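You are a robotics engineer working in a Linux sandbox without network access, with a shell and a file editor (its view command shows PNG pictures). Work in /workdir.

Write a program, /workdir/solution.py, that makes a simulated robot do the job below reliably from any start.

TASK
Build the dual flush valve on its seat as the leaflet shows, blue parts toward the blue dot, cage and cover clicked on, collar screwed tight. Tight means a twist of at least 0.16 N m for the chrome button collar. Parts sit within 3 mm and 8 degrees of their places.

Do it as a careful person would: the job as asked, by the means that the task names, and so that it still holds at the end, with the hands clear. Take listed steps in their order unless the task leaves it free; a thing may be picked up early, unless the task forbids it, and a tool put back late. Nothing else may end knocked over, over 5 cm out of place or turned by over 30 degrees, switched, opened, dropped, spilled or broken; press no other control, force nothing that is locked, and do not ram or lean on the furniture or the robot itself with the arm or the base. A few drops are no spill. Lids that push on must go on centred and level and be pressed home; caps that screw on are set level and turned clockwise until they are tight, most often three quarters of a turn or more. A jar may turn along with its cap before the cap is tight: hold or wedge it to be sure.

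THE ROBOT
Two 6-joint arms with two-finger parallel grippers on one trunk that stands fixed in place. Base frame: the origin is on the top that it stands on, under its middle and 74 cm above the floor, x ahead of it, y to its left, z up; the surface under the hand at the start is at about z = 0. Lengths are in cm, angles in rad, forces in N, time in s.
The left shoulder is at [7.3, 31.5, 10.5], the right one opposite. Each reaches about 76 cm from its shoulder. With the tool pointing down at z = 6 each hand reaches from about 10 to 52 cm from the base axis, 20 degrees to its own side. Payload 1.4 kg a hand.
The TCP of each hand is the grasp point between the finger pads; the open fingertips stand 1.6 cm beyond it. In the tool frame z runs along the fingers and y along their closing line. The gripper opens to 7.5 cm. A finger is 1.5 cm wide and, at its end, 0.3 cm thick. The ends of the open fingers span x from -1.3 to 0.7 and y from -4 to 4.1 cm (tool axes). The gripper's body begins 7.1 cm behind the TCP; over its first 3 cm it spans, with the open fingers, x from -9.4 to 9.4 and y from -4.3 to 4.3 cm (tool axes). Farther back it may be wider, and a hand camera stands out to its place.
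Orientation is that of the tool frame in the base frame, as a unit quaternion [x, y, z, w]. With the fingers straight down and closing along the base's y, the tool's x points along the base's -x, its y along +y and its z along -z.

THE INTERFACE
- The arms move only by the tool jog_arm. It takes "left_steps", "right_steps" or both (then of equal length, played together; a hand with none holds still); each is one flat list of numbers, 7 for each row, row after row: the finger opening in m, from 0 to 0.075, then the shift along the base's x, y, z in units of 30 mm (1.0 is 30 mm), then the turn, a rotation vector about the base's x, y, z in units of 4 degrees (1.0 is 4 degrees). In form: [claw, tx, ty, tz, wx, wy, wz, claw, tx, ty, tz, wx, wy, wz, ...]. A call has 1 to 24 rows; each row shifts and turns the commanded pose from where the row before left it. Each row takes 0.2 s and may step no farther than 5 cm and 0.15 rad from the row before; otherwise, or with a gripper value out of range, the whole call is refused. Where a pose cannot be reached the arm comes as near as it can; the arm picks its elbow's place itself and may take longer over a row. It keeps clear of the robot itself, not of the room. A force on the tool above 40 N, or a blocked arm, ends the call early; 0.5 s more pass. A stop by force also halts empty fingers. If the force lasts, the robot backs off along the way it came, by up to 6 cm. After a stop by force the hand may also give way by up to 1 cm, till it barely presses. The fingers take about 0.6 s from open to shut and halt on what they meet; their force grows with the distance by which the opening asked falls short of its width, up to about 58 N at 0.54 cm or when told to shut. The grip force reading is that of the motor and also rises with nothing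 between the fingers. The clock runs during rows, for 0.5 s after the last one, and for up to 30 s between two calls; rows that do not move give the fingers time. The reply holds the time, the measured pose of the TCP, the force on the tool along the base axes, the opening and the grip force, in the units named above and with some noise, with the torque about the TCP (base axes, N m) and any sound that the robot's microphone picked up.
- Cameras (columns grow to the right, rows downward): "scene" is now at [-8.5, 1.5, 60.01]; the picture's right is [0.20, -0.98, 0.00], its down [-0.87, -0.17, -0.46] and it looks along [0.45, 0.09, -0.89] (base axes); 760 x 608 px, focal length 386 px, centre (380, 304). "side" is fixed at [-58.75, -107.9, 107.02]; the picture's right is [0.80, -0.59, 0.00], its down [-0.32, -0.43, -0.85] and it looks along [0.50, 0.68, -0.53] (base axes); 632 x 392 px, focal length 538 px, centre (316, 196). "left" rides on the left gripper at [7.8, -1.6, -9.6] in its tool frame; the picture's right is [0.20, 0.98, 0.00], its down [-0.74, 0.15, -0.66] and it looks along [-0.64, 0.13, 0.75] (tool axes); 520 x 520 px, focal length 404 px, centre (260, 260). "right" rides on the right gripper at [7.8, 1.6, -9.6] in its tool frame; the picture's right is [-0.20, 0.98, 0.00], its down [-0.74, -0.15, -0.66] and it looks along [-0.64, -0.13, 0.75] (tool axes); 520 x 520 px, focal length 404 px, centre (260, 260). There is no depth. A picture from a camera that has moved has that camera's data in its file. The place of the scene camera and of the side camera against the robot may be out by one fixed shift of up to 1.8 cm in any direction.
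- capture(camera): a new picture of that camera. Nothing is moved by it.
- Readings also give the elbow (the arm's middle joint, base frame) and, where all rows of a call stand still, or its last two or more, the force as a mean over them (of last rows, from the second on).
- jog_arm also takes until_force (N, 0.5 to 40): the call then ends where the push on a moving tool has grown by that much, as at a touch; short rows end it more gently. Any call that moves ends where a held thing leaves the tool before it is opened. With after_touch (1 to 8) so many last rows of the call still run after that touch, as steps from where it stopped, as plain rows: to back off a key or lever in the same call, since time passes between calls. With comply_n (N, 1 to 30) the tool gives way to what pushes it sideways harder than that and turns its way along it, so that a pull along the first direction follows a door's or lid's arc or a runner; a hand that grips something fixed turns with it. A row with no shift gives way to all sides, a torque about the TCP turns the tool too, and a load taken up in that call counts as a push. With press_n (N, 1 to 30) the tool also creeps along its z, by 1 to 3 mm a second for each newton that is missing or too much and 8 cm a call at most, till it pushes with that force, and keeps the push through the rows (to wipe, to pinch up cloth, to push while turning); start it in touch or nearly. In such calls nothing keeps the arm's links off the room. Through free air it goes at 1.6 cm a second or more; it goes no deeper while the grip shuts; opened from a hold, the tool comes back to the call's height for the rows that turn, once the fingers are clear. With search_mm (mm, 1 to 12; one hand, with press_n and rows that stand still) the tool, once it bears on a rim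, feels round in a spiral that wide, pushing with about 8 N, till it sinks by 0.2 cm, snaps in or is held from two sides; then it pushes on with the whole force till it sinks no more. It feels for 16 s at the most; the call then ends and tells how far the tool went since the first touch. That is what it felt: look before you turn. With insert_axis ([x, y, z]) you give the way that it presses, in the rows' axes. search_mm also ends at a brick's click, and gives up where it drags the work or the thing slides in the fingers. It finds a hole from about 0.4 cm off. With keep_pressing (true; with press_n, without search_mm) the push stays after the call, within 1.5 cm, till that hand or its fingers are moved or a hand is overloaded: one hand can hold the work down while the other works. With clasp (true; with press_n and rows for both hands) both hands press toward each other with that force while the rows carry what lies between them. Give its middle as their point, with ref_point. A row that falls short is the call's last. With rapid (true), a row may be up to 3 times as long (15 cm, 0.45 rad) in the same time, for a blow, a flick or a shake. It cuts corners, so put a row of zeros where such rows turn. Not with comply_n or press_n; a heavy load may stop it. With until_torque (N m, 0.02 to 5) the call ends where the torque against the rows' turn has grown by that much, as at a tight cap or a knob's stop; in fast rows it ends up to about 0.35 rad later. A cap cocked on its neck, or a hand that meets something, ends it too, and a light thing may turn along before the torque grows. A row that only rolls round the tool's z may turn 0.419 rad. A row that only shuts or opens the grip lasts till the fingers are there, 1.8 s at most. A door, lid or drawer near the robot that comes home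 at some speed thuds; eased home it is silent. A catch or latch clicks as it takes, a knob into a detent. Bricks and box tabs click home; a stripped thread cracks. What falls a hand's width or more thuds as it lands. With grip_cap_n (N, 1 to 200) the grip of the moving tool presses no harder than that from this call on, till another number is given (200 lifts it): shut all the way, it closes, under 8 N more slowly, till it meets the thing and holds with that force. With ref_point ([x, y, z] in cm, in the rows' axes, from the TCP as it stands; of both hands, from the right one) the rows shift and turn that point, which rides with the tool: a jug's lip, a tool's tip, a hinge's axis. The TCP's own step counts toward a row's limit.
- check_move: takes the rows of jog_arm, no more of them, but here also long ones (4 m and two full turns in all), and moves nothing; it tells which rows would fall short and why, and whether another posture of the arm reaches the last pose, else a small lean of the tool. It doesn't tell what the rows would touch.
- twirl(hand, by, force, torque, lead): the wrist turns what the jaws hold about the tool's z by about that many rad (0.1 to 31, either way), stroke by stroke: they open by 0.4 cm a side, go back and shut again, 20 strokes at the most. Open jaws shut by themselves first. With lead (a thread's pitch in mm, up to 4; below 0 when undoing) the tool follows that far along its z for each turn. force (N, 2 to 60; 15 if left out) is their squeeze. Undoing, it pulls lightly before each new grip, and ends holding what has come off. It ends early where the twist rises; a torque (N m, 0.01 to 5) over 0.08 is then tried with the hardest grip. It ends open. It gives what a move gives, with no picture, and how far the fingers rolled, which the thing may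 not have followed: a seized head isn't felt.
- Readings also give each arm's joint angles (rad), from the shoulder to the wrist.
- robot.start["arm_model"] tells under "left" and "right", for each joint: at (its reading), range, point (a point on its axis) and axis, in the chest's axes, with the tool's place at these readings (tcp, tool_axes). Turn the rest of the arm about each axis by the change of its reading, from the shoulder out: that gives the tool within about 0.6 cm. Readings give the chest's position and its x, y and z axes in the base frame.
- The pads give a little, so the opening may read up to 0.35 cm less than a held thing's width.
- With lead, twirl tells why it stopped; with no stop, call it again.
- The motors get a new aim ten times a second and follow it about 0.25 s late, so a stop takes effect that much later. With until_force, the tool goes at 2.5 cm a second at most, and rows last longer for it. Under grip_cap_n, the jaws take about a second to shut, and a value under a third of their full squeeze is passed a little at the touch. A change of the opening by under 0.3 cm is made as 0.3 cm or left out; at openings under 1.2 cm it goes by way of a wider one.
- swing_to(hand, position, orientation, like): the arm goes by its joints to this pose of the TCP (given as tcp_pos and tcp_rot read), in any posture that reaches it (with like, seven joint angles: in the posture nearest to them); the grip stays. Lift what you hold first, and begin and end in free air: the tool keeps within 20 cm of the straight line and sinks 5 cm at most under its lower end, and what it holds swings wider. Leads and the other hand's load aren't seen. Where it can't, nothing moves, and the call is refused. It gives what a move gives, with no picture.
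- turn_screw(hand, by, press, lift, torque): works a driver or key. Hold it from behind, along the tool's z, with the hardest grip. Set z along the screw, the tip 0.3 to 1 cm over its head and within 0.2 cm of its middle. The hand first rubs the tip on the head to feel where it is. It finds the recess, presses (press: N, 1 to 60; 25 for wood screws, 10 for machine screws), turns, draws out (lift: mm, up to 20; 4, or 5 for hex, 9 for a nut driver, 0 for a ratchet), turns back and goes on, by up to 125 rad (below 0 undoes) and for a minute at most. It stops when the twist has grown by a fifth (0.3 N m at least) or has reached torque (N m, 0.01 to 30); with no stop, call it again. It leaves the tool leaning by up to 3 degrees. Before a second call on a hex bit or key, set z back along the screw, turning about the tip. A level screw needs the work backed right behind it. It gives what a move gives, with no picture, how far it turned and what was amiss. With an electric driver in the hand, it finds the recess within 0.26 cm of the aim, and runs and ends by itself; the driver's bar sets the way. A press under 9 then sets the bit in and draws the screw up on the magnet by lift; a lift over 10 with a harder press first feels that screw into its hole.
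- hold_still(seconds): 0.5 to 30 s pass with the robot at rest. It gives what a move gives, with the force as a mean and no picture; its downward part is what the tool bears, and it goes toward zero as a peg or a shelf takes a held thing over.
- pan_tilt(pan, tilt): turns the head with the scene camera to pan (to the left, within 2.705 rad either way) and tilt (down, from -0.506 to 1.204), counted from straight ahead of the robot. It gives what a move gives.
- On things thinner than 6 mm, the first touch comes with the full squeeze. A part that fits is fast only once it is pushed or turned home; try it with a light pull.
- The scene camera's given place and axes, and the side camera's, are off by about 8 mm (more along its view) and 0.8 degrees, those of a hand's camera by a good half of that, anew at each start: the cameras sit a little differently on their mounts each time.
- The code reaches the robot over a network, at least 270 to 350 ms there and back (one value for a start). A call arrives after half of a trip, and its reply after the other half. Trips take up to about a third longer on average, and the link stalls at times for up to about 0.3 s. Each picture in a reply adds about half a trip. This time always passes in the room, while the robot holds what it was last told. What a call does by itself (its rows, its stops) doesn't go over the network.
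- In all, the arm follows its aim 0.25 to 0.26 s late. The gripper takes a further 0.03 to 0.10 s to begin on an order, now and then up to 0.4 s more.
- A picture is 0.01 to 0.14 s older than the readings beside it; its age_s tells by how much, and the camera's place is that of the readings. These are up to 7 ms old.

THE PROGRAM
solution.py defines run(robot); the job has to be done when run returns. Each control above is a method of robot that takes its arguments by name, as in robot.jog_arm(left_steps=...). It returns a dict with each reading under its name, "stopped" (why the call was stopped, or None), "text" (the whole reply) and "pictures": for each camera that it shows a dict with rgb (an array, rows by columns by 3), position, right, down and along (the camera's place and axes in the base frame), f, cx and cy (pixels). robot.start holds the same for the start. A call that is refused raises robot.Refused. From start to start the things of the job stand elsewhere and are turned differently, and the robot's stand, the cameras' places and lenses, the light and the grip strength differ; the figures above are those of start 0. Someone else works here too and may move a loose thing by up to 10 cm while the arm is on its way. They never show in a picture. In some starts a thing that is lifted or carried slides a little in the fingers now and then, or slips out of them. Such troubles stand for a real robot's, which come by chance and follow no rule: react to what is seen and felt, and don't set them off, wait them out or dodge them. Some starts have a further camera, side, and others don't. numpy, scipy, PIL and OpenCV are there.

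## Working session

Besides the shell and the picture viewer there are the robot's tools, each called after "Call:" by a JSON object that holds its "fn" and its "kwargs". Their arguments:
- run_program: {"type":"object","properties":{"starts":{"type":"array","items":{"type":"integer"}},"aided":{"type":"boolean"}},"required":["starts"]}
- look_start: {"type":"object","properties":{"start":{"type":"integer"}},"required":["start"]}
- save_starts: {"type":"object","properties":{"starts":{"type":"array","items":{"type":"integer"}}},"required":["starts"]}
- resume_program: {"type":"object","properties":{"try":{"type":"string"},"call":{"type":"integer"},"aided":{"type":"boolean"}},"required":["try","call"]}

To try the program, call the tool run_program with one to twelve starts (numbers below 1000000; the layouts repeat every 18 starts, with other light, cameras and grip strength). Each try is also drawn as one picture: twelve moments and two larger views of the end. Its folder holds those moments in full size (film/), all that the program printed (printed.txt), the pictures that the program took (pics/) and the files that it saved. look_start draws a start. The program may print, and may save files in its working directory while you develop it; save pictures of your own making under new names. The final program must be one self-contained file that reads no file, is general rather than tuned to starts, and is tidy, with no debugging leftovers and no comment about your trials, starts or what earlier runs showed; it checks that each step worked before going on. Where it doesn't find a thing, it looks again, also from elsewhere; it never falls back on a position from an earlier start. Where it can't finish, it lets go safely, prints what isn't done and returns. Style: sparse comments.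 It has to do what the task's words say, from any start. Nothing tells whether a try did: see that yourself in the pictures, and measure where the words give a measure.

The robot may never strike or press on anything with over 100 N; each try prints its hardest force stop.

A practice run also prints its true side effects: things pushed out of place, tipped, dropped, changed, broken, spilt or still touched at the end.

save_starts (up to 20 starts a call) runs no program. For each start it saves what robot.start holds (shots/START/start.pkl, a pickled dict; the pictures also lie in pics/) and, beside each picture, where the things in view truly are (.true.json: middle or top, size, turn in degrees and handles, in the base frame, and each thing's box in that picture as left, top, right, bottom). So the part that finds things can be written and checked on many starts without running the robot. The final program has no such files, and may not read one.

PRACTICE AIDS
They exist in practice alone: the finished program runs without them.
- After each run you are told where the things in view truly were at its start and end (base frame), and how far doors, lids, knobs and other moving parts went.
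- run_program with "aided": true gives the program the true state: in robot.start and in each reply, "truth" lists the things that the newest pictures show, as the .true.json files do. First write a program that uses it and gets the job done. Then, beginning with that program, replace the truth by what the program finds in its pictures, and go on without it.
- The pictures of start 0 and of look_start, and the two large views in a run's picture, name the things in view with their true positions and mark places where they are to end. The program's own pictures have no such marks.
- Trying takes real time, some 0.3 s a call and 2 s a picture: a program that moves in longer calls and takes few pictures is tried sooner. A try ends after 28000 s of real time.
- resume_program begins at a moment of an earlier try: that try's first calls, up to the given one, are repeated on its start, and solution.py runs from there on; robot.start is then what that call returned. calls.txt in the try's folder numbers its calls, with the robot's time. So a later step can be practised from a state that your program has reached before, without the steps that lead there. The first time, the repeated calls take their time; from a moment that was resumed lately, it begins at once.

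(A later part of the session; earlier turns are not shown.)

Call:
{"fn": "run_program", "kwargs": {"starts": [3,0]}}

```text
start 3: the program ran to its end; ended at 182 s after 63 calls; force stops 0; side effects: none; picture: runs/017_start3/film.png
truly, at the start (base frame, cm): red valve washer middle [13.4, 19.7, 0.5], turned -130.0 degrees; grey lift tube middle [25.7, 31.4, 3.9], turned 112.0 degrees; blue float middle [20.4, 1.0, 2.1], turned -127.0 degrees; green float middle [47.5, -8.8, 1.3], turned -42.0 degrees; blue push rod middle [27.3, -29.6, 2.5], turned -90.0 degrees; blue dotted button middle [24.8, 9.3, 1.1], turned 151.0 degrees; green push rod middle [27.3, -33.8, 2.5], turned -90.0 degrees; green dotted button middle [20.8, -15.8, 1.1], turned -101.0 degrees; valve cage middle [42.5, -26.6, 3.1], turned -13.0 degrees; grey valve cover middle [41.0, 22.2, 1.2], turned -38.0 degrees; chrome button collar middle [50.4, -42.7, 1.7], turned -139.0 degrees; valve leaflet middle [63.0, -6.9, 13.3], turned -90.0 degrees
truly, at the end (base frame, cm): red valve washer middle [13.6, 19.7, 0.5], turned -126.0 degrees; grey lift tube middle [25.7, 31.4, 3.9], turned 112.0 degrees; blue float middle [20.4, 1.0, 2.1], turned -127.0 degrees; green float middle [47.5, -8.8, 1.3], turned -42.0 degrees; blue push rod middle [27.3, -29.6, 2.5], turned -90.0 degrees; blue dotted button middle [24.8, 9.3, 1.1], turned 151.0 degrees; green push rod middle [27.3, -33.8, 2.5], turned -90.0 degrees; green dotted button middle [20.8, -15.8, 1.1], turned -101.0 degrees; valve cage middle [42.5, -26.6, 3.1], turned -13.0 degrees; grey valve cover middle [41.0, 22.2, 1.2], turned -38.0 degrees; chrome button collar middle [50.4, -42.7, 1.7], turned -139.0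 degrees
<run_path>.Trouble: the left arm stopped short (stopped in row 6 (left hand): the held thing left the tool; the commanded pose is now the measured one)

start 0: the program ran to its end; ended at 341 s after 143 calls; force stops 0; side effects: valve washer is still touched; picture: runs/017_start0/film.png
truly, at the start (base frame, cm): red valve washer middle [21.2, 47.9, 0.5], turned -165.0 degrees; grey lift tube middle [39.7, 27.7, 3.9], turned 123.0 degrees; blue float middle [15.9, 6.0, 2.1], turned -40.0 degrees; green float middle [14.7, 19.5, 1.3], turned 11.0 degrees; blue push rod middle [22.3, -4.6, 2.5], turned -90.0 degrees; blue dotted button middle [20.5, 39.5, 1.1], turned 121.0 degrees; green push rod middle [22.3, -8.8, 2.5], turned -90.0 degrees; green dotted button middle [31.3, -0.9, 1.1], turned 161.0 degrees; valve cage middle [47.7, -20.1, 3.1], turned -129.0 degrees; grey valve cover middle [38.1, 49.5, 1.2], turned -151.0 degrees; chrome button collar middle [3.4, 10.0, 1.7], turned 144.0 degrees
truly, at the end (base frame, cm): red valve washer middle [28.2, 16.7, 3.5], turned 122.0 degrees; grey lift tube middle [39.7, 27.7, 3.9], turned 123.0 degrees; blue float middle [15.9, 6.0, 2.1], turned -40.0 degrees; green float middle [14.7, 19.5, 1.3], turned 11.0 degrees; blue dotted button middle [20.5, 39.5, 1.1], turned 121.0 degrees; green push rod middle [22.3, -8.8, 2.5], turned -90.0 degrees; green dotted button middle [31.3, -0.9, 1.1], turned 161.0 degrees; valve cage middle [47.7, -20.1, 3.1], turned -129.0 degrees; grey valve cover middle [38.1, 49.5, 1.2], turned -151.0 degrees; chrome button collar middle [3.4, 10.0, 1.7], turned 144.0 degrees; valve leaflet middle [57.9, 24.6, 13.3], turned -89.0 degrees
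```

```bash
cd /workdir && ls && wc -l src/*.py && cat dev/lg.sh && dev/lg.sh 017_start0 | tail -60
```

```text
dev
pics
runs
shots
solution.py
src
start0
v
  113 src/a_geom.py
  158 src/b_shape.py
  165 src/c_parts.py
  237 src/d_fit.py
  106 src/e_kin.py
  183 src/f_find.py
  159 src/g_arm.py
  135 src/h_world.py
  248 src/i_look.py
  158 src/j_plan.py
  124 src/k_job.py
 1786 total
#!/bin/bash
# lg.sh run [from call]
grep -v "settle\|\] search" /workdir/runs/$1/log.txt | awk -v c=${2:-0} '{n=$1; gsub(/[][]/,"",n); if (n+0>=c || $1 !~ /^\[/) print}' | sed "s/np.float64//g; s/array//g; s/ M \[[^]]*\]//; s/, 'text': None//" | cut -c1-${3:-230}
[36] calibrated 10 seat [28.92 17.77  1.6 ] [[-43, 8, -10, 5, -19, -62, -1, -8, -8, 6, -10, 2, 2, 0], [12, 27, -38, -60, -27, 16, 0, -4, 0, -8, -14, -2, -2, 2]] rms [0.7 1.0 0.5mm 0.1 0.1 0.1deg]
[59] found {'leaflet': [58.9, 26.4], 'seat': [28.9, 17.8], 'rod stand': [23.5, -6.0], 'nest': [31.1, 32.9], 'washer': [21.0, 48.7], 'lift tube': [40.1, 29.0], 'cage': [49.7, -19.3], 'blue float': [16.6, 6.7], 'green float': [15.1,
[59] ===== washer 72s
[59] plan washer left cost 0.8+1.2 tilt -0 tcp z 2.00 at [20.97 48.73 -0.  ] 0.15 []
[61] inspect washer score 0.69 edges 0.64 166 moved [-3.5 3.9 1.8mm 0.6 0.2 0.0deg] z 0.18
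[63]   at grasp {} [0.3 -0.7 0.7mm 0.2 -0.1 0.1deg] F [0.8 0.8 0.6] w 7.01 
[64]   gripped {}  F [0.4  0.48 1.34] w 4.61 
[69] held washer own 0.70/162 0.55/41 base 0.69/406 0.66/297 grip [0.6 0.2 1.0mm 0.7 -0.6 0.2deg] local [-1.0 -0.3 -0.4mm -0.2 -0.1 0.0deg]
[69]   hover washer [-1.0 2.0 0.0mm -0.8 -0.1 -0.0deg]
[73] held washer own 0.69/162 0.56/42 base 0.69/415 0.65/294 grip [0.0 -0.0 -0.0mm 0.2 -0.0 -0.1deg] local [-0.9 0.3 -0.5mm -0.0 -0.2 0.0deg]
[73]   hover washer [-1.1 -0.1 0.2mm -0.7 0.1 0.0deg]
[81] held washer own 0.68/162 0.57/42 base 0.68/409 0.65/293 grip [0.1 0.0 -0.1mm -0.2 0.1 0.2deg] local [-0.9 0.4 -0.5mm -0.0 -0.1 -0.0deg]
[81]   hover washer [-0.7 0.4 -0.3mm 0.3 -0.0 0.0deg]
[82]   sink {'rows': 3, 'gone': 0.56} [1.4 -0.5 -5.6mm -0.0 0.0 -0.0deg] F [0.29 0.43 1.07] w 4.61 
[84] held washer own 0.66/159 0.54/43 base 0.67/428 0.66/285 grip [-0.1 -0.1 0.1mm -0.1 0.1 -0.1deg] local [-0.5 0.5 -0.4mm -0.0 -0.1 0.0deg]
[84]   hover washer [-0.2 -0.1 6.3mm 0.5 0.1 -0.7deg]
[85]   sink {'rows': 3, 'gone': 0.25} [0.8 1.2 -2.5mm -0.4 -0.9 -0.5deg] F [0.71 0.31 6.46] w 4.61 ['the left tool went since the first touch: [0.01, 0.0, -0.01]']
[87] held washer own 0.67/162 0.51/43 base 0.65/432 0.64/281 grip [-0.0 -0.0 -0.0mm 0.3 -0.2 -0.1deg] local [0.2 1.7 -0.9mm 0.0 -0.1 0.3deg]
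[87]   hover washer [-0.4 0.1 4.2mm -0.3 -0.7 -1.4deg]
[90] held washer own 0.67/162 0.56/42 base 0.68/406 0.66/286 grip [0.0 0.1 -0.1mm -0.1 0.1 0.4deg] local [-0.2 1.9 -0.1mm -0.1 -0.1 0.2deg]
[90]   hover washer [0.6 1.6 -5.2mm -0.3 -0.9 -0.0deg]
[98] held washer own 0.69/162 0.56/42 base 0.68/409 0.65/293 grip [-0.0 0.0 0.0mm 0.0 -0.2 0.5deg] local [-0.8 0.5 -0.6mm -0.1 -0.2 -0.0deg]
[98]   hover washer [0.3 1.5 -0.5mm 0.1 -0.2 0.0deg]
[106] held washer own 0.69/161 0.58/42 base 0.69/408 0.66/293 grip [0.0 -0.1 -0.1mm -0.1 0.1 0.0deg] local [-0.8 0.3 -0.4mm -0.0 -0.2 0.0deg]
[106]   hover washer [-0.5 0.2 -0.1mm 0.0 0.0 0.0deg]
[107]   sink {'rows': 3, 'gone': 0.62} [0.5 -0.9 -6.2mm 0.1 0.1 0.0deg] F [0.49 0.28 1.01] w 4.61 
[108]   sink {'rows': 1, 'gone': 0.76} [0.2 -0.5 -7.6mm 0.1 0.1 0.0deg] F [ 0.8 -0.1  0.1] w 4.61 
[109]   sink {'rows': 1, 'gone': 0.81} [0.3 -0.8 -8.1mm 0.1 0.1 0.0deg] F [0.8 0.3 4. ] w 4.61 
[110]   sink {'rows': 1, 'gone': 0.81} [0.4 -0.7 -8.1mm 0.1 0.1 0.0deg] F [1.  0.4 3.8] w 4.61 
[112] held washer own 0.63/160 0.56/43 base 0.67/437 0.65/281 grip [0.0 -0.0 0.0mm 0.2 0.1 -0.1deg] local [-0.8 0.3 -0.7mm -0.0 -0.1 0.0deg]
[112]   hover washer [-0.8 -0.4 4.3mm -0.0 0.2 -1.6deg]
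[113]   sink {'rows': 3, 'gone': -0.01} [1.3 1.1 0.1mm 0.3 -0.5 0.3deg] F [0.82 0.33 6.47] w 4.61 ['the left tool went since the first touch: [-0.01, 0.01, 0.02]']
[115] held washer own 0.63/160 0.57/42 base 0.67/436 0.64/281 grip [0.1 0.0 -0.1mm -0.0 0.1 -0.1deg] local [-0.0 1.4 -1.1mm -0.1 -0.1 0.3deg]
[115]   hover washer [-0.8 -0.1 4.5mm 0.2 -0.2 -1.6deg]
[118] held washer own 0.64/160 0.53/44 base 0.67/435 0.65/282 grip [-0.0 -0.0 0.1mm -0.1 0.0 -0.0deg] local [-0.6 1.9 0.3mm -0.0 0.0 0.3deg]
[118]   hover washer [-0.8 -0.1 -7.2mm 0.3 -0.2 0.0deg]
[130] held washer own 0.70/165 0.51/41 base 0.68/406 0.65/296 grip [-0.2 0.1 0.2mm 0.0 -0.5 0.5deg] local [-0.7 0.4 -0.5mm -0.0 -0.2 -0.0deg]
[130]   hover washer [0.1 1.5 -0.1mm -0.2 -0.1 0.0deg]
[134] held washer own 0.69/161 0.58/42 base 0.68/410 0.65/291 grip [0.2 -0.1 -0.2mm -0.1 0.3 -0.0deg] local [-0.7 0.6 -0.6mm 0.0 -0.2 0.0deg]
[134]   hover washer [-0.9 0.0 -0.8mm 0.3 0.1 -0.0deg]
[135]   sink {'rows': 3, 'gone': 0.61} [0.4 -0.5 -6.1mm 0.0 0.1 0.1deg] F [0.83 0.28 1.34] w 4.61 
[136]   sink {'rows': 1, 'gone': 0.71} [0.6 -1.0 -7.1mm 0.0 -0.1 0.1deg] F [ 0.3 -0.7  2.7] w 4.61 
[137]   sink {'rows': 1, 'gone': 0.71} [0.6 -0.9 -7.1mm 0.0 -0.1 0.1deg] F [0.2 0.3 2.8] w 4.61 
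[139] held washer own 0.64/161 0.53/43 base 0.67/433 0.65/281 grip [-0.1 -0.0 0.1mm 0.2 -0.1 -0.1deg] local [-0.8 0.5 -0.5mm 0.0 -0.1 0.0deg]
[139]   hover washer [-0.8 -0.5 4.3mm 0.1 0.2 -1.9deg]
[140]   sink {'rows': 3, 'gone': -0.05} [0.7 -0.2 0.5mm 1.1 -0.8 0.3deg] F [0.81 0.9  6.5 ] w 4.61 ['the left tool went since the first touch: [-0.02, 0.01, 0.07]']
[142] held washer own 0.63/160 0.57/44 base 0.67/429 0.65/280 grip [0.2 -0.0 -0.2mm -0.1 0.3 -0.0deg] local [-0.7 0.4 -0.9mm -0.2 0.0 0.2deg]
[142]   hover washer [-0.9 -0.0 5.1mm 1.6 -0.5 -1.7deg]
[143] end 165s
```

```bash
cd /workdir && cat src/g_arm.py src/h_world.py
```

```text
# ---------------------------------------------------------------- moving an arm

# The joints' friction, as half their dead band in rad, and their stiffness in N m / rad.
PLAY = np.array([6.5, 11, 10, 9, 8, 6]) / 1e3
STIFFNESS = np.array([80, 90, 85, 9, 10, 10])
GEARING = np.array([1, 1, 1.009, 1, 1, 1])


class Trouble(Exception):
    """A step did not go as planned; it may be tried again after a new look."""


def windup(side, q, force):
    """How far the soft joints must be commanded past q for the tool to push straight down with force."""
    _, points, axes = chain(side, q)
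    lever = forward(side, q)[..., None, :3, 3] - points
    return -force * np.cross(axes, lever)[..., 2] / 100 / STIFFNESS


class Arm:
    """One arm. Its poses and joint angles are the true ones, as far as the calibration tells them."""

    def __init__(self, robot, name):
        self.robot, self.name, self.side = robot, name, SIDE[name]
        self.zero_error, self.footing = 1.7 * (1 - GEARING), np.eye(4)
        self.read(robot.start)
        self.aim, self.target, self.opening = self.reading, self.q, min(self.width, 7.5)
        self.given_mount = inv(self.reading) @ View(robot.start["pictures"][name]).T
        self.mount = self.given_mount
        self.held = self.grip = None
        self.squeeze = 200

    def read(self, reply):
        self.reading = pose(quat_matrix(reply[self.name + "_tcp_rot"]), reply[self.name + "_tcp_pos"])
        self.width = reply[self.name + "_gripper_width"]
        self.force = np.array(reply.get(self.name + "_mean force", reply[self.name + "_wrist_force"]))
        self.torque = np.array(reply[self.name + "_wrist_torque"])
        self.sound = reply["text"].lower()

    def true_pose(self, motors):
        return self.footing @ forward(self.side, motors * GEARING + self.zero_error)

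    def motors(self, q):
        return (inverse(self.side, inv(self.footing) @ forward(self.side, q)) - self.zero_error) / GEARING

    @property
    def q(self):
        return inverse(self.side, self.T)

    @property
    def T(self):
        return self.true_pose(inverse(self.side, self.reading))

    @property
    def aimed(self):
        return forward(self.side, self.target)

    def fingers(self):
        return Body(jaws_shape(round(self.width, 1)), self.T)

    def picture(self):
        picture = self.robot.capture(camera=self.name)["pictures"][self.name]
        view = View(picture)
        self.reading = view.T @ inv(self.given_mount)
        view.T, view.arm, view.joints = self.T @ self.mount, self, inverse(self.side, self.reading)
        view.screens = [(self.fingers().shape, inv(self.mount))]
        view.size[1] *= 0.82
        return view

    def jog(self, steps, **modes):
        rows = [np.r_[self.opening / 100, d[:3] / 3, d[3:] / (4 * DEG)] for d in steps]
        reply = self.robot.jog_arm(**{self.name + "_steps": np.concatenate(rows).tolist()}, grip_cap_n=self.squeeze, **modes)
        self.read(reply)
        return reply

    def play(self, poses):
        """Commands the poses, one to a row."""
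        steps, at = [], self.aim
        for T in poses:
            d = gap(at, T)
            n = int(max(norm(d[:3]) / 4.8, norm(d[3:]) / 0.145)) + 1
            steps, at = steps + [d / n] * n, T
        for k in range(0, len(steps), 24):
            reply = self.jog(steps[k:k + 24])
            if reply["stopped"] or "out of reach" in reply["text"]:
                self.aim, self.target = self.reading, self.q
                raise Trouble(f"the {self.name} arm stopped short ({reply['stopped'] or 'out of reach'})")
        self.aim = at

    def follow(self, path, free=False):
        """Runs through joint angles, each joint led by its friction; in free air the lag that is left is learnt."""
        path = np.asarray(path)
        lead = PLAY * np.clip(np.diff(np.vstack([self.target, path]), axis=0) / 3e-4, -1, 1)
        commands = self.motors(path) + lead
        self.play(forward(self.side, np.vstack([commands, commands[-1]])))
        self.target = path[-1]
        if free:
            miss, travel = self.q - path[-1], path[-1] - path[max(len(path) - 5, 0)]
            share = 1.0 if np.abs(miss).max() > 0.03 else 0.45 * (travel * lead[-1] > 0.009 * PLAY)
            self.aim = forward(self.side, commands[-1] + share * miss)

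    def swing(self, corners):
        """Moves through free air, straight in joint angles from corner to corner."""
        path = []
        for a, b in zip([self.target] + list(corners), corners):
            T = forward(self.side, np.linspace(a, b, 9))
            moves = np.array([gap(A, B) for A, B in zip(T, T[1:])])
            length, turn = np.linalg.norm(moves.reshape(-1, 2, 3), axis=2).sum(0)
            t = np.linspace(0, 1, int(max(length / 3, turn / 0.1, np.abs(b - a).max() / 0.1)) + 3)[1:, None]
            path += list(a + (b - a) * (t - 0.6 * np.sin(2 * PI * t) / (2 * PI)))
        self.follow(path, free=True)

    def slide(self, T, pace=1.0):
        """Moves the tool straight to T, by pace at each row."""
        d = gap(self.aimed, T)
        n = int(max(norm(d[:3]), 20 * norm(d[3:])) / pace) + 1
        path = inverse(self.side, np.array([nudge(self.aimed, d * t) for t in np.linspace(0, 1, n + 1)[1:]]))
        if margin(path).min() < min(0.04, margin(self.target)):
            raise Trouble(f"the {self.name} arm cannot reach that far")
        self.follow(path)

    def settle(self, T, within):
        """Brings the held part to T precisely, every joint arriving the way that it will turn when the tool goes down."""
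        tool = T @ inv(self.grip)
        q = inverse(self.side, tool)
        if margin(q) < 0.04:
            raise Trouble(f"the {self.name} arm cannot reach that far")
        down = inverse(self.side, shift(z=-0.6) @ tool) - q
        run_up = np.where(down < -1e-6, -1, 1) * np.clip(np.abs(down), 0.012, 0.03)
        for attempt in range(12):
            self.follow([q - run_up, q - run_up, q - run_up / 2, q - run_up / 6, q], free=True)
            note("settle", arm=self, q=((self.q - q) * 1e3).round(1), run_up=(run_up * 1e3).round(), miss=gap(T, self.T @ self.grip))
            if self.held.misses_by(self.T @ self.grip, T) < within * (0.85 + 0.04 * attempt):
                break

    def sink(self, depth, down=-UP, force=3, **modes):
        """Lets the tool creep down by depth, or till it bears on something with force; gives how far it went."""
        start, gone = self.reading, 0.0
        while gone < depth - 0.12:
            rows = int(np.clip((depth - gone) / 0.32 + 0.3, 1, 24))
            reply = self.jog(np.zeros((rows, 6)), press_n=force, insert_axis=list(down), **modes)
            before, gone = gone, gap(start, self.reading)[:3] @ down
            note("sink", arm=self, rows=rows, gone=round(float(gone), 2), miss=gap(start, self.reading), text=reply["stopped"])
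            if modes or gone - before < 0.3 * rows - 0.24 - 0.03 * rows:
                break
        self.aim, self.target = pose(p=gap(start, self.reading)[:3]) @ self.aim, self.q
        return gone

    def press(self, force):
        """Pushes straight down with about this force where the tool stands; 0 ends the push."""
        start = inverse(self.side, self.aim)
        wound = windup(self.side, self.target, force)
        end = self.motors(self.target) + wound + PLAY * np.clip(wound / PLAY, -1, 1)
        path = np.linspace(start, end, int(np.abs(end - start).max() / 0.02) + 2)[1:]
        self.play(forward(self.side, np.vstack([path, end, end])))

    def jaws(self, opening, squeeze=200):
        self.opening, self.squeeze = float(np.clip(opening, 0, 7.5)), squeeze
        self.play([self.aim] * 2)
# ---------------------------------------------------------------- keeping clear

POST = np.vstack([beads((0, 0, -1), (0, 0, 3), 5.5, 2), beads((0, 0, 7), (-14, 0, 45), 3.0, 10),
                  beads((-14, 0, 50), (-9, 0, 59), 7.0, 2)])
POSTURES = np.array([(0.0, 1.2, 1.4), (-0.25, 1.5, 1.2), (-0.9, 2.1, 1.0)])


def base_balls(side):
    return np.vstack([beads((6, -30 * side, 1), (6, -30 * side, 9), 4.6, 3),
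                      beads((6, -37 * side, -3), (6, -23 * side, -3), 4.6, 6)])


def ball_gaps(balls, others):
    """The least distance from each set of balls (... x n x 4) to the others."""
    a, b = balls[..., :3], others[:, :3]
    d = np.sqrt(np.maximum((a * a).sum(-1)[..., None] + (b * b).sum(-1) - 2 * a @ b.T, 0))
    return (d - balls[..., 3:] - others[:, 3]).min((-1, -2))


def robot_balls(arm, q, width=None):
    """Balls that fill the arm, the gripper's body and, more roughly, the fingers."""
    width = arm.width if width is None else width
    fingers = [beads((x, s * (width / 2 + 0.5), z), (-1, s * (width / 2 + 0.8), -4), 1.1, 4)
               for s in (-1, 1) for x, z in ((0, 0.8), (-5, -4))]
    hand = carry_balls(forward(arm.side, q), np.vstack([palm_balls(arm.side, width)] + fingers))
    return np.concatenate([arm_balls(arm.side, q), hand], -2)


class World:
    """The arms and the things on the table, and the room between them."""

    def __init__(self, robot, things):
        self.robot, self.things = robot, things
        self.arms = [Arm(robot, name) for name in SIDE]

    def other(self, arm):
        return self.arms[arm is self.arms[0]]

    def standing(self, *but):
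        held = [arm.held for arm in self.arms]
        return [t for t in self.things if t.T is not None and t not in but and t not in held]

    def gaps(self, balls, but=()):
        """The least distance from each set of balls to the table and to the things on it."""
        flat = balls.reshape(-1, 4)
        d = flat[:, 2] - flat[:, 3]
        for thing in self.standing(*but):
            reach = thing.shape.radius + thing.doubt + 2.5 + flat[:, 3]
            k = np.flatnonzero(((flat[:, :3] - thing.middle()) ** 2).sum(1) < reach ** 2)
            if len(k):
                local = move(inv(thing.T), flat[k, :3])
                d[k] = np.minimum(d[k], thing.shape.distance(local) - flat[k, 3] - thing.doubt)
        return d.reshape(balls.shape[:-1]).min(-1)

    def room(self, arm, q, width, but=(), other=False):
        """How much room the arm has at joint angles q (n x 6); its bulky parts count as larger than they are."""
        bulk = robot_balls(arm, q, width)
        fine = np.concatenate([bulk[:, 2:-16] + [0, 0, 0, 0.4], carry_balls(forward(arm.side, q), finger_balls(width))], 1)
        room = self.gaps(fine, but)
        room = np.minimum(room, ball_gaps(bulk, np.vstack([POST, base_balls(-arm.side)])) - 1.5)
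        room = np.minimum(room, ball_gaps(bulk[:, 14:], base_balls(arm.side)) - 1.5)
        upper = bulk[:, None, :7, :3] - bulk[:, 19:, None, :3]
        room = np.minimum(room, (np.linalg.norm(upper, axis=-1) - bulk[:, 19:, None, 3]).min((1, 2)) - 5.5)
        if other:
            other = self.other(arm)
            room = np.minimum(room, ball_gaps(bulk, robot_balls(other, other.q)) - 3.0)
        return room

    def route(self, arm, goal, high=9.0):
        """Corners of a way in joint angles to goal that keeps clear, and high between its ends, or None."""
        start, load = arm.target, None
        width = arm.width if arm.held else arm.opening
        if arm.held:
            points = arm.held.shape.points
            points = move(arm.grip, points[::len(points) // 50 + 1])
            load = np.c_[points, np.full(len(points), 0.2)]

        def survey(q):
            T = forward(arm.side, q)
            room = self.room(arm, q, width, other=True)
            if load is not None:
                balls = carry_balls(T, load)
                room = np.minimum(room, np.minimum(self.gaps(balls), ball_gaps(balls, POST)))
            return T[:, :3, 3], room

        ends, end_room = survey(np.array([start, goal]))
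        known = {}

        def clear(a, b):
            key = a.tobytes() + b.tobytes()
            if key not in known:
                at, room = survey(np.linspace(a, b, int(np.abs(b - a).max() / 0.05) + 3))
                away = at[:, None] - ends
                need = np.minimum((end_room - 0.15 + 0.2 * np.linalg.norm(away, axis=2)).min(1), 1.5)
                floor = (ends[:, 2] - 1 + 0.4 * np.maximum(np.linalg.norm(away[..., :2], axis=2) - 4, 0)).min(1)
                known[key] = (room >= need).all() and (at[:, 2] >= np.minimum(floor, high + 1.6)).all()
            return known[key]

        def lifted(q):
            return [q] + [q + share * np.r_[0, posture - q[1:4], 0, 0] for posture in POSTURES for share in (0.3, 0.6, 1)]

        def length(way):
            return sum(np.abs(b - a).max() + 0.3 * norm(b - a) + 0.3 for a, b in zip(way, way[1:]))

        ways = [[start] + [q for q in (a, b) if q is not start and q is not goal] + [goal]
                for a in lifted(start) for b in lifted(goal)]
        random = np.random.default_rng(0)
        for _ in range(150):
            middle = start + random.random() * (goal - start) + random.normal(0, 0.35, 6) - [0, 0.3, 0.1, 0.1, 0, 0]
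            if margin(middle) > 0.1:
                ways += [[start, middle, goal], [start, lifted(start)[1], middle, lifted(goal)[1], goal]]
        for way in sorted(ways, key=length):
            if all(clear(a, b) for a, b in zip(way, way[1:])):
                return way[1:]
        return self.route(arm, goal, 0.0) if high else None

    def go(self, arm, goal):
        """Takes the arm to the joint angles goal, after getting the other one out of its way if need be."""
        way = None
        if self.room(arm, goal[None], arm.opening, other=True)[0] > min(1.5, self.room(arm, goal[None], arm.opening)[0]) - 1e-6:
            way = self.route(arm, goal)
        if way is None:
            self.park(self.other(arm))
            way = self.route(arm, goal)
        if way is None:
            raise Trouble(f"no clear way for the {arm.name} arm")
        arm.swing(way)

    def park(self, arm, heading=100):
        goal = np.r_[-heading * DEG, POSTURES[0], PI / 2, 0]
        if np.abs(goal - arm.target).max() > 0.05:
            way = self.route(arm, goal)
            if way is None:
                raise Trouble(f"no clear way to park the {arm.name} arm")
            arm.swing(way)
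```

```bash
cd /workdir && cat src/k_job.py src/j_plan.py
```

```text
# ---------------------------------------------------------------- the job

class Job(Planner):
    def pick(self, part):
        """Takes the part; gives the arm, the pose to carry it to, and the release height if that is its home."""
        for _ in range(4):
            arm, T, G, goal, release = self.plan(part)
            part.T = T
            arm.opening = opening_for(part)
            self.go(arm, inverse(arm.side, T @ G @ shift(z=-LOOK)))
            self.inspect(arm, part)
            moved = gap(T, part.T)
            if norm(moved[:3]) < 1.5 and norm(moved[3:]) < 10 * DEG:
                break
        else:
            raise Trouble(f"the {part.name} does not stay in one place")
        arm.slide(part.T @ G @ shift(z=-2.5), 1.5)
        arm.slide(part.T @ G, 0.6)
        note("at grasp", arm=arm, miss=gap(arm.T, part.T @ G))
        arm.jaws(0, part.squeeze)
        if abs(arm.width - part.width + 0.1) > 0.35:
            arm.jaws(opening_for(part))
            arm.slide(arm.aimed @ shift(z=-LOOK))
            raise Trouble(f"the jaws did not close on the {part.name}")
        arm.held, arm.grip = part, inv(arm.T) @ part.T
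        arm.grip[1, 3] -= move(arm.grip, move(G, (0, 0, 1.0)))[1]
        note("gripped", arm=arm)
        arm.slide(shift(z=3) @ arm.aimed, 0.6)
        return arm, goal, release

    def set_down(self, arm, T):
        part = arm.held
        self.go(arm, inverse(arm.side, shift(z=3) @ T @ inv(arm.grip)))
        self.sight_in_hand(arm)
        arm.slide(shift(z=2.8) @ T @ inv(arm.grip))
        arm.slide(shift(z=1.5) @ T @ inv(arm.grip), 0.5)
        arm.sink(2.6, force=2)
        note("set down", arm=arm, miss=gap(T, arm.T @ arm.grip))
        part.T, part.doubt = part.at_rest(arm.T @ arm.grip), 0.2
        arm.jaws(part.width + 0.9)
        arm.held = None
        arm.slide(arm.aimed @ shift(z=-1))
        arm.opening = opening_for(part)
        arm.slide(arm.aimed @ shift(z=1 - LOOK))

    def sight_in_hand(self, arm):
        view, part = self.hand_view(arm), arm.held
        part.T = arm.T @ arm.grip
        bodies = self.standing() + [part]
        tie = Tie(part, spread((0.4, 0.15, 0.4), (1.5, 6, 1.5)), handle=inv(arm.grip))
        shift_body(view, part, bodies, 16)
        edges, _ = fit([(view, part)], bodies, [part], [tie], (10, 6, 4, 2.5))
        note("held", part=part, edges=edges, views=[view], moved=gap(arm.grip, inv(arm.T) @ part.T), local=np.zeros(6))
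        arm.grip = inv(arm.T) @ part.T

    def line_up(self, arm, watchers, home, height, within):
        """Holds the part over its home at about this height; gives the true height and the way down."""
        part = arm.held
        for attempt in range(5):
            local = self.sight_held(arm, watchers)
            goal = (part.spun_like(home, part.T) if part.turns == 0 else home) @ shift(z=height)
            note("hover", part=part, off=gap(goal, part.T))
            if attempt == 4 or attempt and part.misses_by(part.T, goal) < within * (1.2 + 0.15 * attempt):
                return move(inv(home), part.T[:3, 3])[2], -(local @ home)[:3, 2]
            arm.settle(local @ goal, within)

    def fit_part(self, arm, goal, release):
        part = arm.held
        home, hover = part.base.T @ goal, part.entry + HOVER
        sweep = inverse(arm.side, home @ shift(z=[hover, hover / 2, 0]) @ inv(arm.grip))
        self.go(arm, sweep[0])
        watchers = self.watch(arm, move(home, part.entry * UP * (part.entry < 4) + (part.entry >= 4) * 0.7 * part.entry * UP), sweep)
        if part.name == "cage":
            height, down = self.line_up(arm, watchers, home, hover, 0.15)
            arm.sink(height - 1.8, down)
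            hover = 0.55 + HOVER
        for attempt in range(3):
            height, down = self.line_up(arm, watchers, home, hover, 0.06)
            height -= arm.sink(height - release + 0.4 * (release == 0), down)
            self.sight_held(arm, watchers)
            note("hover", part=part, off=gap(home, part.T))
            if height > max(release + 0.2, 0.35):
                height -= arm.sink(1.0, down, force=5, search_mm=3)
                self.sight_held(arm, watchers)
                note("hover", part=part, off=gap(home, part.T))
            if height < max(release + 0.2, 0.35) or part.name == "collar":
                break
            arm.slide(shift(z=hover - height) @ arm.aimed, 0.5)
        else:
            raise SystemExit
        if part.push:
            for force in (8, 14, 20, 26, 32):
                arm.press(force)
                note("pressed", arm=arm, force=force, miss=gap(arm.aimed, arm.T))
                if "click" in arm.sound:
                    break
            arm.press(0)
        if part.name == "collar":
            raise SystemExit
        arm.jaws(part.width + 0.7)
        arm.held = None
        part.T = home
        arm.slide(shift(z=max(part.entry + HOVER, 2.5) - height) @ arm.aimed)
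        self.sight_placed([arm] + watchers, part)
        note("result", part=part, off=gap(part.spun_like(home, part.T), part.T))
        part.fitted, part.doubt = True, 0.0

    def build(self, part):
        while not part.fitted:
            if part.T is None:
                self.search([part], part.last_seen if part.last_seen is not None else self.seat.T[:3, 3])
            arm, goal, release = self.pick(part)
            if release is None:
                self.set_down(arm, goal)
            else:
                self.fit_part(arm, goal, release)


def run(robot):
    job = Job(robot)
    job.survey()
    for part in job.parts:
        note("begin", job=job, part=part)
        job.build(part)
# ---------------------------------------------------------------- planning grasps

LOOK, HOVER, REGRASP = 6.0, 0.7, 5.0
HEIGHTS = np.array([0, 0.15, 0.3, 0.6, 0.9, 1.3, 1.8, 2.5, 3.5, 5, 7])


def opening_for(part):
    return min(part.width + (1.3 if part.name == "cage" else 2.2), 7.5)


@lru_cache(maxsize=None)
def grasps(part):
    """Tool poses in the part's frame, what speaks against each, and in which of its rests each can be taken."""
    headings = [0] if part.turns == 0 else [-90, 90] if "button" in part.name else range(0, 360, 15)
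    tilts = np.r_[-175:-30:10, -30:40:5, 45:185:10] * DEG
    heading, tilt, hold, depth = (g.ravel() for g in np.meshgrid(np.array(headings) * DEG, tilts, part.holds, (0.4, 1.0)))
    G = tool_pose(np.c_[0 * hold + part.shape.middle[0], 0 * hold, hold], heading, tilt)
    G = G @ shift(-0.05 - 0.3 * np.sin(2 * tilt) * (depth < 0.5), 0, depth - 1.6)
    cost = 0.4 * (depth < 0.5) + 0.25 * np.array([part.holds.index(h) for h in hold])
    usable = np.zeros((len(part.rests), len(G)), bool)
    hand = np.vstack([finger_balls(part.width + 0.7), palm_balls(1, part.width), palm_balls(-1, part.width)])
    for i, rest in enumerate(part.rests):
        for spin in part.alike()[::6] if part.turns == 0 else [np.eye(4)]:
            T = rest @ spin @ G
            balls = carry_balls(T, hand)
            usable[i] |= (np.abs(T[:, 2, 1]) < 0.05) & (T[:, 2, 2] < -0.45) & ((balls[..., 2] - balls[..., 3]).min(1) > 0.1)
    k = np.flatnonzero(usable.any(0))
    for width, back in ((part.width + 0.7, 0), (opening_for(part), 1), (opening_for(part), 2.5)):
        balls = carry_balls(G[k] @ shift(z=-back), np.vstack([finger_balls(width), palm_balls(1, width)]))
        room = part.shape.distance(balls[..., :3].reshape(-1, 3)).reshape(len(k), -1) - balls[..., 3]
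        k = k[room.min(1) > 0.05]
    return G[k], cost[k], usable[:, k]


def strain(q):
    """What speaks against working at joint angles q; infinite where a joint is too near its end."""
    m = margin(q)
    return np.where(m > 0.11, 4 * np.maximum(0.3 - m, 0) + 0.5 * (q[..., 4] - PI / 2) ** 2 + 0.05 * q[..., 5] ** 2, np.inf)


class Planner(Lookout):
    """Chooses the hand and the grasp for a part, and where to set it down in between if no single grasp will do."""

    def table_costs(self, arm, part, poses, G, exact):
        """For each pose of the part (n) and grasp (m), the cost of taking it or setting it down, and the best spin."""
        spins = part.alike()
        T = poses[:, None, None] @ spins[None, :, None] @ G
        cost = np.full(T.shape[:3], np.inf)
        k = np.nonzero((np.abs(T[..., 2, 1]) < 0.12) & (T[..., 2, 2] < -0.43))
        T = T[k]
        q = inverse(arm.side, np.array([T, T @ shift(z=-LOOK), shift(z=3) @ T, T @ shift(z=-2.5)][:4 if exact else 2]))
        c = strain(q).max(0) + (np.arccos(-T[:, 2, 2].clip(-1, 1)) / 0.8) ** 2
        ok = np.flatnonzero(c < np.inf)
        if exact and len(ok):
            room = np.min([self.room(arm, step[ok], opening_for(part), [part]) for step in q], 0)
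            c[ok] += np.where(room > 0.08, 2 * np.maximum(0.6 - room, 0), np.inf)
        cost[k] = c
        return cost.min(1), spins[cost.argmin(1)]

    def goal_costs(self, arm, part, G):
        """For each grasp, the cost of fitting the part, its best spin, and the height at which to let it go."""
        spins = part.alike()
        T = (part.home() @ spins[:, None] @ G).reshape(-1, 4, 4)
        heights = np.r_[HEIGHTS[HEIGHTS < part.entry], part.entry + HOVER]
        q = inverse(arm.side, shift(z=np.r_[heights, max(heights[-1], 2.5)])[:, None] @ T)
        lean = np.arccos(-T[:, 2, 2].clip(-1, 1))
        cost = strain(q).max(0) + ((lean - 0.15) / 0.42) ** 2 + 3 * np.maximum(T[:, 2, 0], 0)
        cost[(lean > 0.95) | (margin(q[0] + windup(arm.side, q[0], part.push * 1.3)) < 0.08)] = np.inf
        release = np.zeros(len(T))
        ok = np.flatnonzero(cost < np.inf)
        if len(ok):
            room = np.array([self.room(arm, step[ok], part.width + 0.7, [part]) for step in q[:-1]])
            room = np.minimum.accumulate(room[::-1])[::-1]
            allowed = (room > 0.1) & (heights <= (0 if part.push else part.entry - 0.25))[:, None]
            penalty = np.where(allowed, 2 * np.maximum(0.4 - room, 0) + 4 * heights[:, None] / (part.entry + 0.5), np.inf)
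            cost[ok] += penalty.min(0)
            release[ok] = heights[penalty.argmin(0)]
        cost, release = cost.reshape(len(spins), -1), release.reshape(len(spins), -1)
        best = cost.argmin(0)
        return cost.min(0), spins[best], release[best, np.arange(len(G))]

    def free_spots(self, part, count):
        """Places on the table with room around them, spread out."""
        x, y = (g.ravel() for g in np.meshgrid(np.arange(12, 47, 2.0), np.arange(-46, 47, 2.0)))
        spots = np.c_[x, y + self.seat.T[1, 3], 0 * x]
        room = np.linalg.norm(spots[:, None, :2] - [(0, 0), (6, 30), (6, -30)], axis=2).min(1) - 12
        for thing in self.standing(part):
            room = np.minimum(room, thing.shape.distance(move(inv(thing.T), spots + 0.3 * UP)) - 5 * (thing is self.leaflet))
        room[np.linalg.norm(spots[:, None, :2] - [(6, 30), (6, -30)], axis=2).min(1) > 47] = 0
        chosen = []
        while len(chosen) < count and room.max() > part.shape.radius + 1:
            chosen.append(spots[np.minimum(room, part.shape.radius + 8).argmax()])
            room[np.linalg.norm(spots - chosen[-1], axis=1) < 9] = 0
        return chosen

    def stops(self, part, count=14):
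        """Poses on the table at which the part may be set down, with the index of each one's rest."""
        poses = [(pose(rz(yaw), spot) @ rest, i) for spot in self.free_spots(part, count) for i, rest in enumerate(part.rests)
                 for yaw in (np.arange(24) * 15 * DEG if part.turns or i else [0])]
        return np.array([T for T, _ in poses]).reshape(-1, 4, 4), np.array([i for _, i in poses], int)

    def plan(self, part):
        """The next move: arm, the part's pose now, grasp, the pose to carry it to, and the release height if that is home."""
        G, own, usable = grasps(part)
        takes, spins = (np.array(a)[:, 0] for a in zip(*(self.table_costs(arm, part, part.T[None], G, True) for arm in self.arms)))
        homes, home_spins, releases = (np.array(a) for a in zip(*(self.goal_costs(arm, part, G) for arm in self.arms)))
        takes = takes + own + self.dislike(part, spins, G)
        a, g = np.unravel_index((takes + homes).argmin(), takes.shape)
        direct = self.arms[a], part.T @ spins[a, g], G[g], part.goal @ home_spins[a, g], releases[a, g]
        if takes[a, g] + homes[a, g] < takes.min() + homes.min() + REGRASP:
            note("plan", part=part, cost=(takes[a, g], homes[a, g]), G=G[g], arm=self.arms[a], release=releases[a, g])
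            return direct
        poses, rests = self.stops(part)
        stop = np.full((len(poses), 2, len(G)), np.inf, np.float32)
        stop_spins = {}

        def weigh(rows, exact):
            k = np.flatnonzero(usable[rests[rows[0]]])
            for i, arm in enumerate(self.arms):
                stop[rows[:, None], i, k], spin = self.table_costs(arm, part, poses[rows], G[k], exact)
                if exact:
                    stop_spins[rows[0], i] = dict(zip(k, spin[0]))

        for rest in np.unique(rests):
            for rows in np.array_split(np.flatnonzero(rests == rest), 14):
                if len(rows):
                    weigh(rows, False)
        for _ in range(40 if len(poses) else 0):
            onward = homes
            for _ in range(3):
                from_stop = (stop + own + onward).min((1, 2)) + REGRASP
                onward = np.minimum(homes, (stop + from_stop[:, None, None]).min(0))
            a, g = np.unravel_index((takes + onward).argmin(), takes.shape)
            if takes[a, g] + onward[a, g] == np.inf:
                break
            chain_of, holding = [], (a, g)
            while onward[holding] < homes[holding] and len(chain_of) < 4:
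                chain_of.append((stop[(slice(None), *holding)] + from_stop).argmin())
                holding = np.unravel_index((stop[chain_of[-1]] + own + onward).argmin(), takes.shape)
            if not chain_of:
                return direct
            unsure = [p for p in chain_of if (p, 0) not in stop_spins]
            if not unsure:
                note("plan", part=part, cost=(takes[a, g], onward[a, g]), G=G[g], arm=self.arms[a], chain=poses[chain_of])
                return self.arms[a], part.T @ spins[a, g], G[g], poses[chain_of[0]] @ stop_spins[chain_of[0], a][g], None
            weigh(np.array(unsure[:1]), True)
        if (takes + homes).min() < np.inf:
            return direct
        raise Trouble(f"no grasp brings the {part.name} to its place")

    def dislike(self, part, spins, G):
        """A cost for grasps like those that have failed on this part."""
        R = (part.T @ spins @ G)[..., :3, :3]
        cost = np.zeros(R.shape[:2])
        for arm, failed in part.failed:
            a = self.arms.index(arm)
            cost[a] += 3 * np.exp(-((R[a] - failed[:3, :3]) ** 2).sum((1, 2)) / 0.3)
        return cost
```

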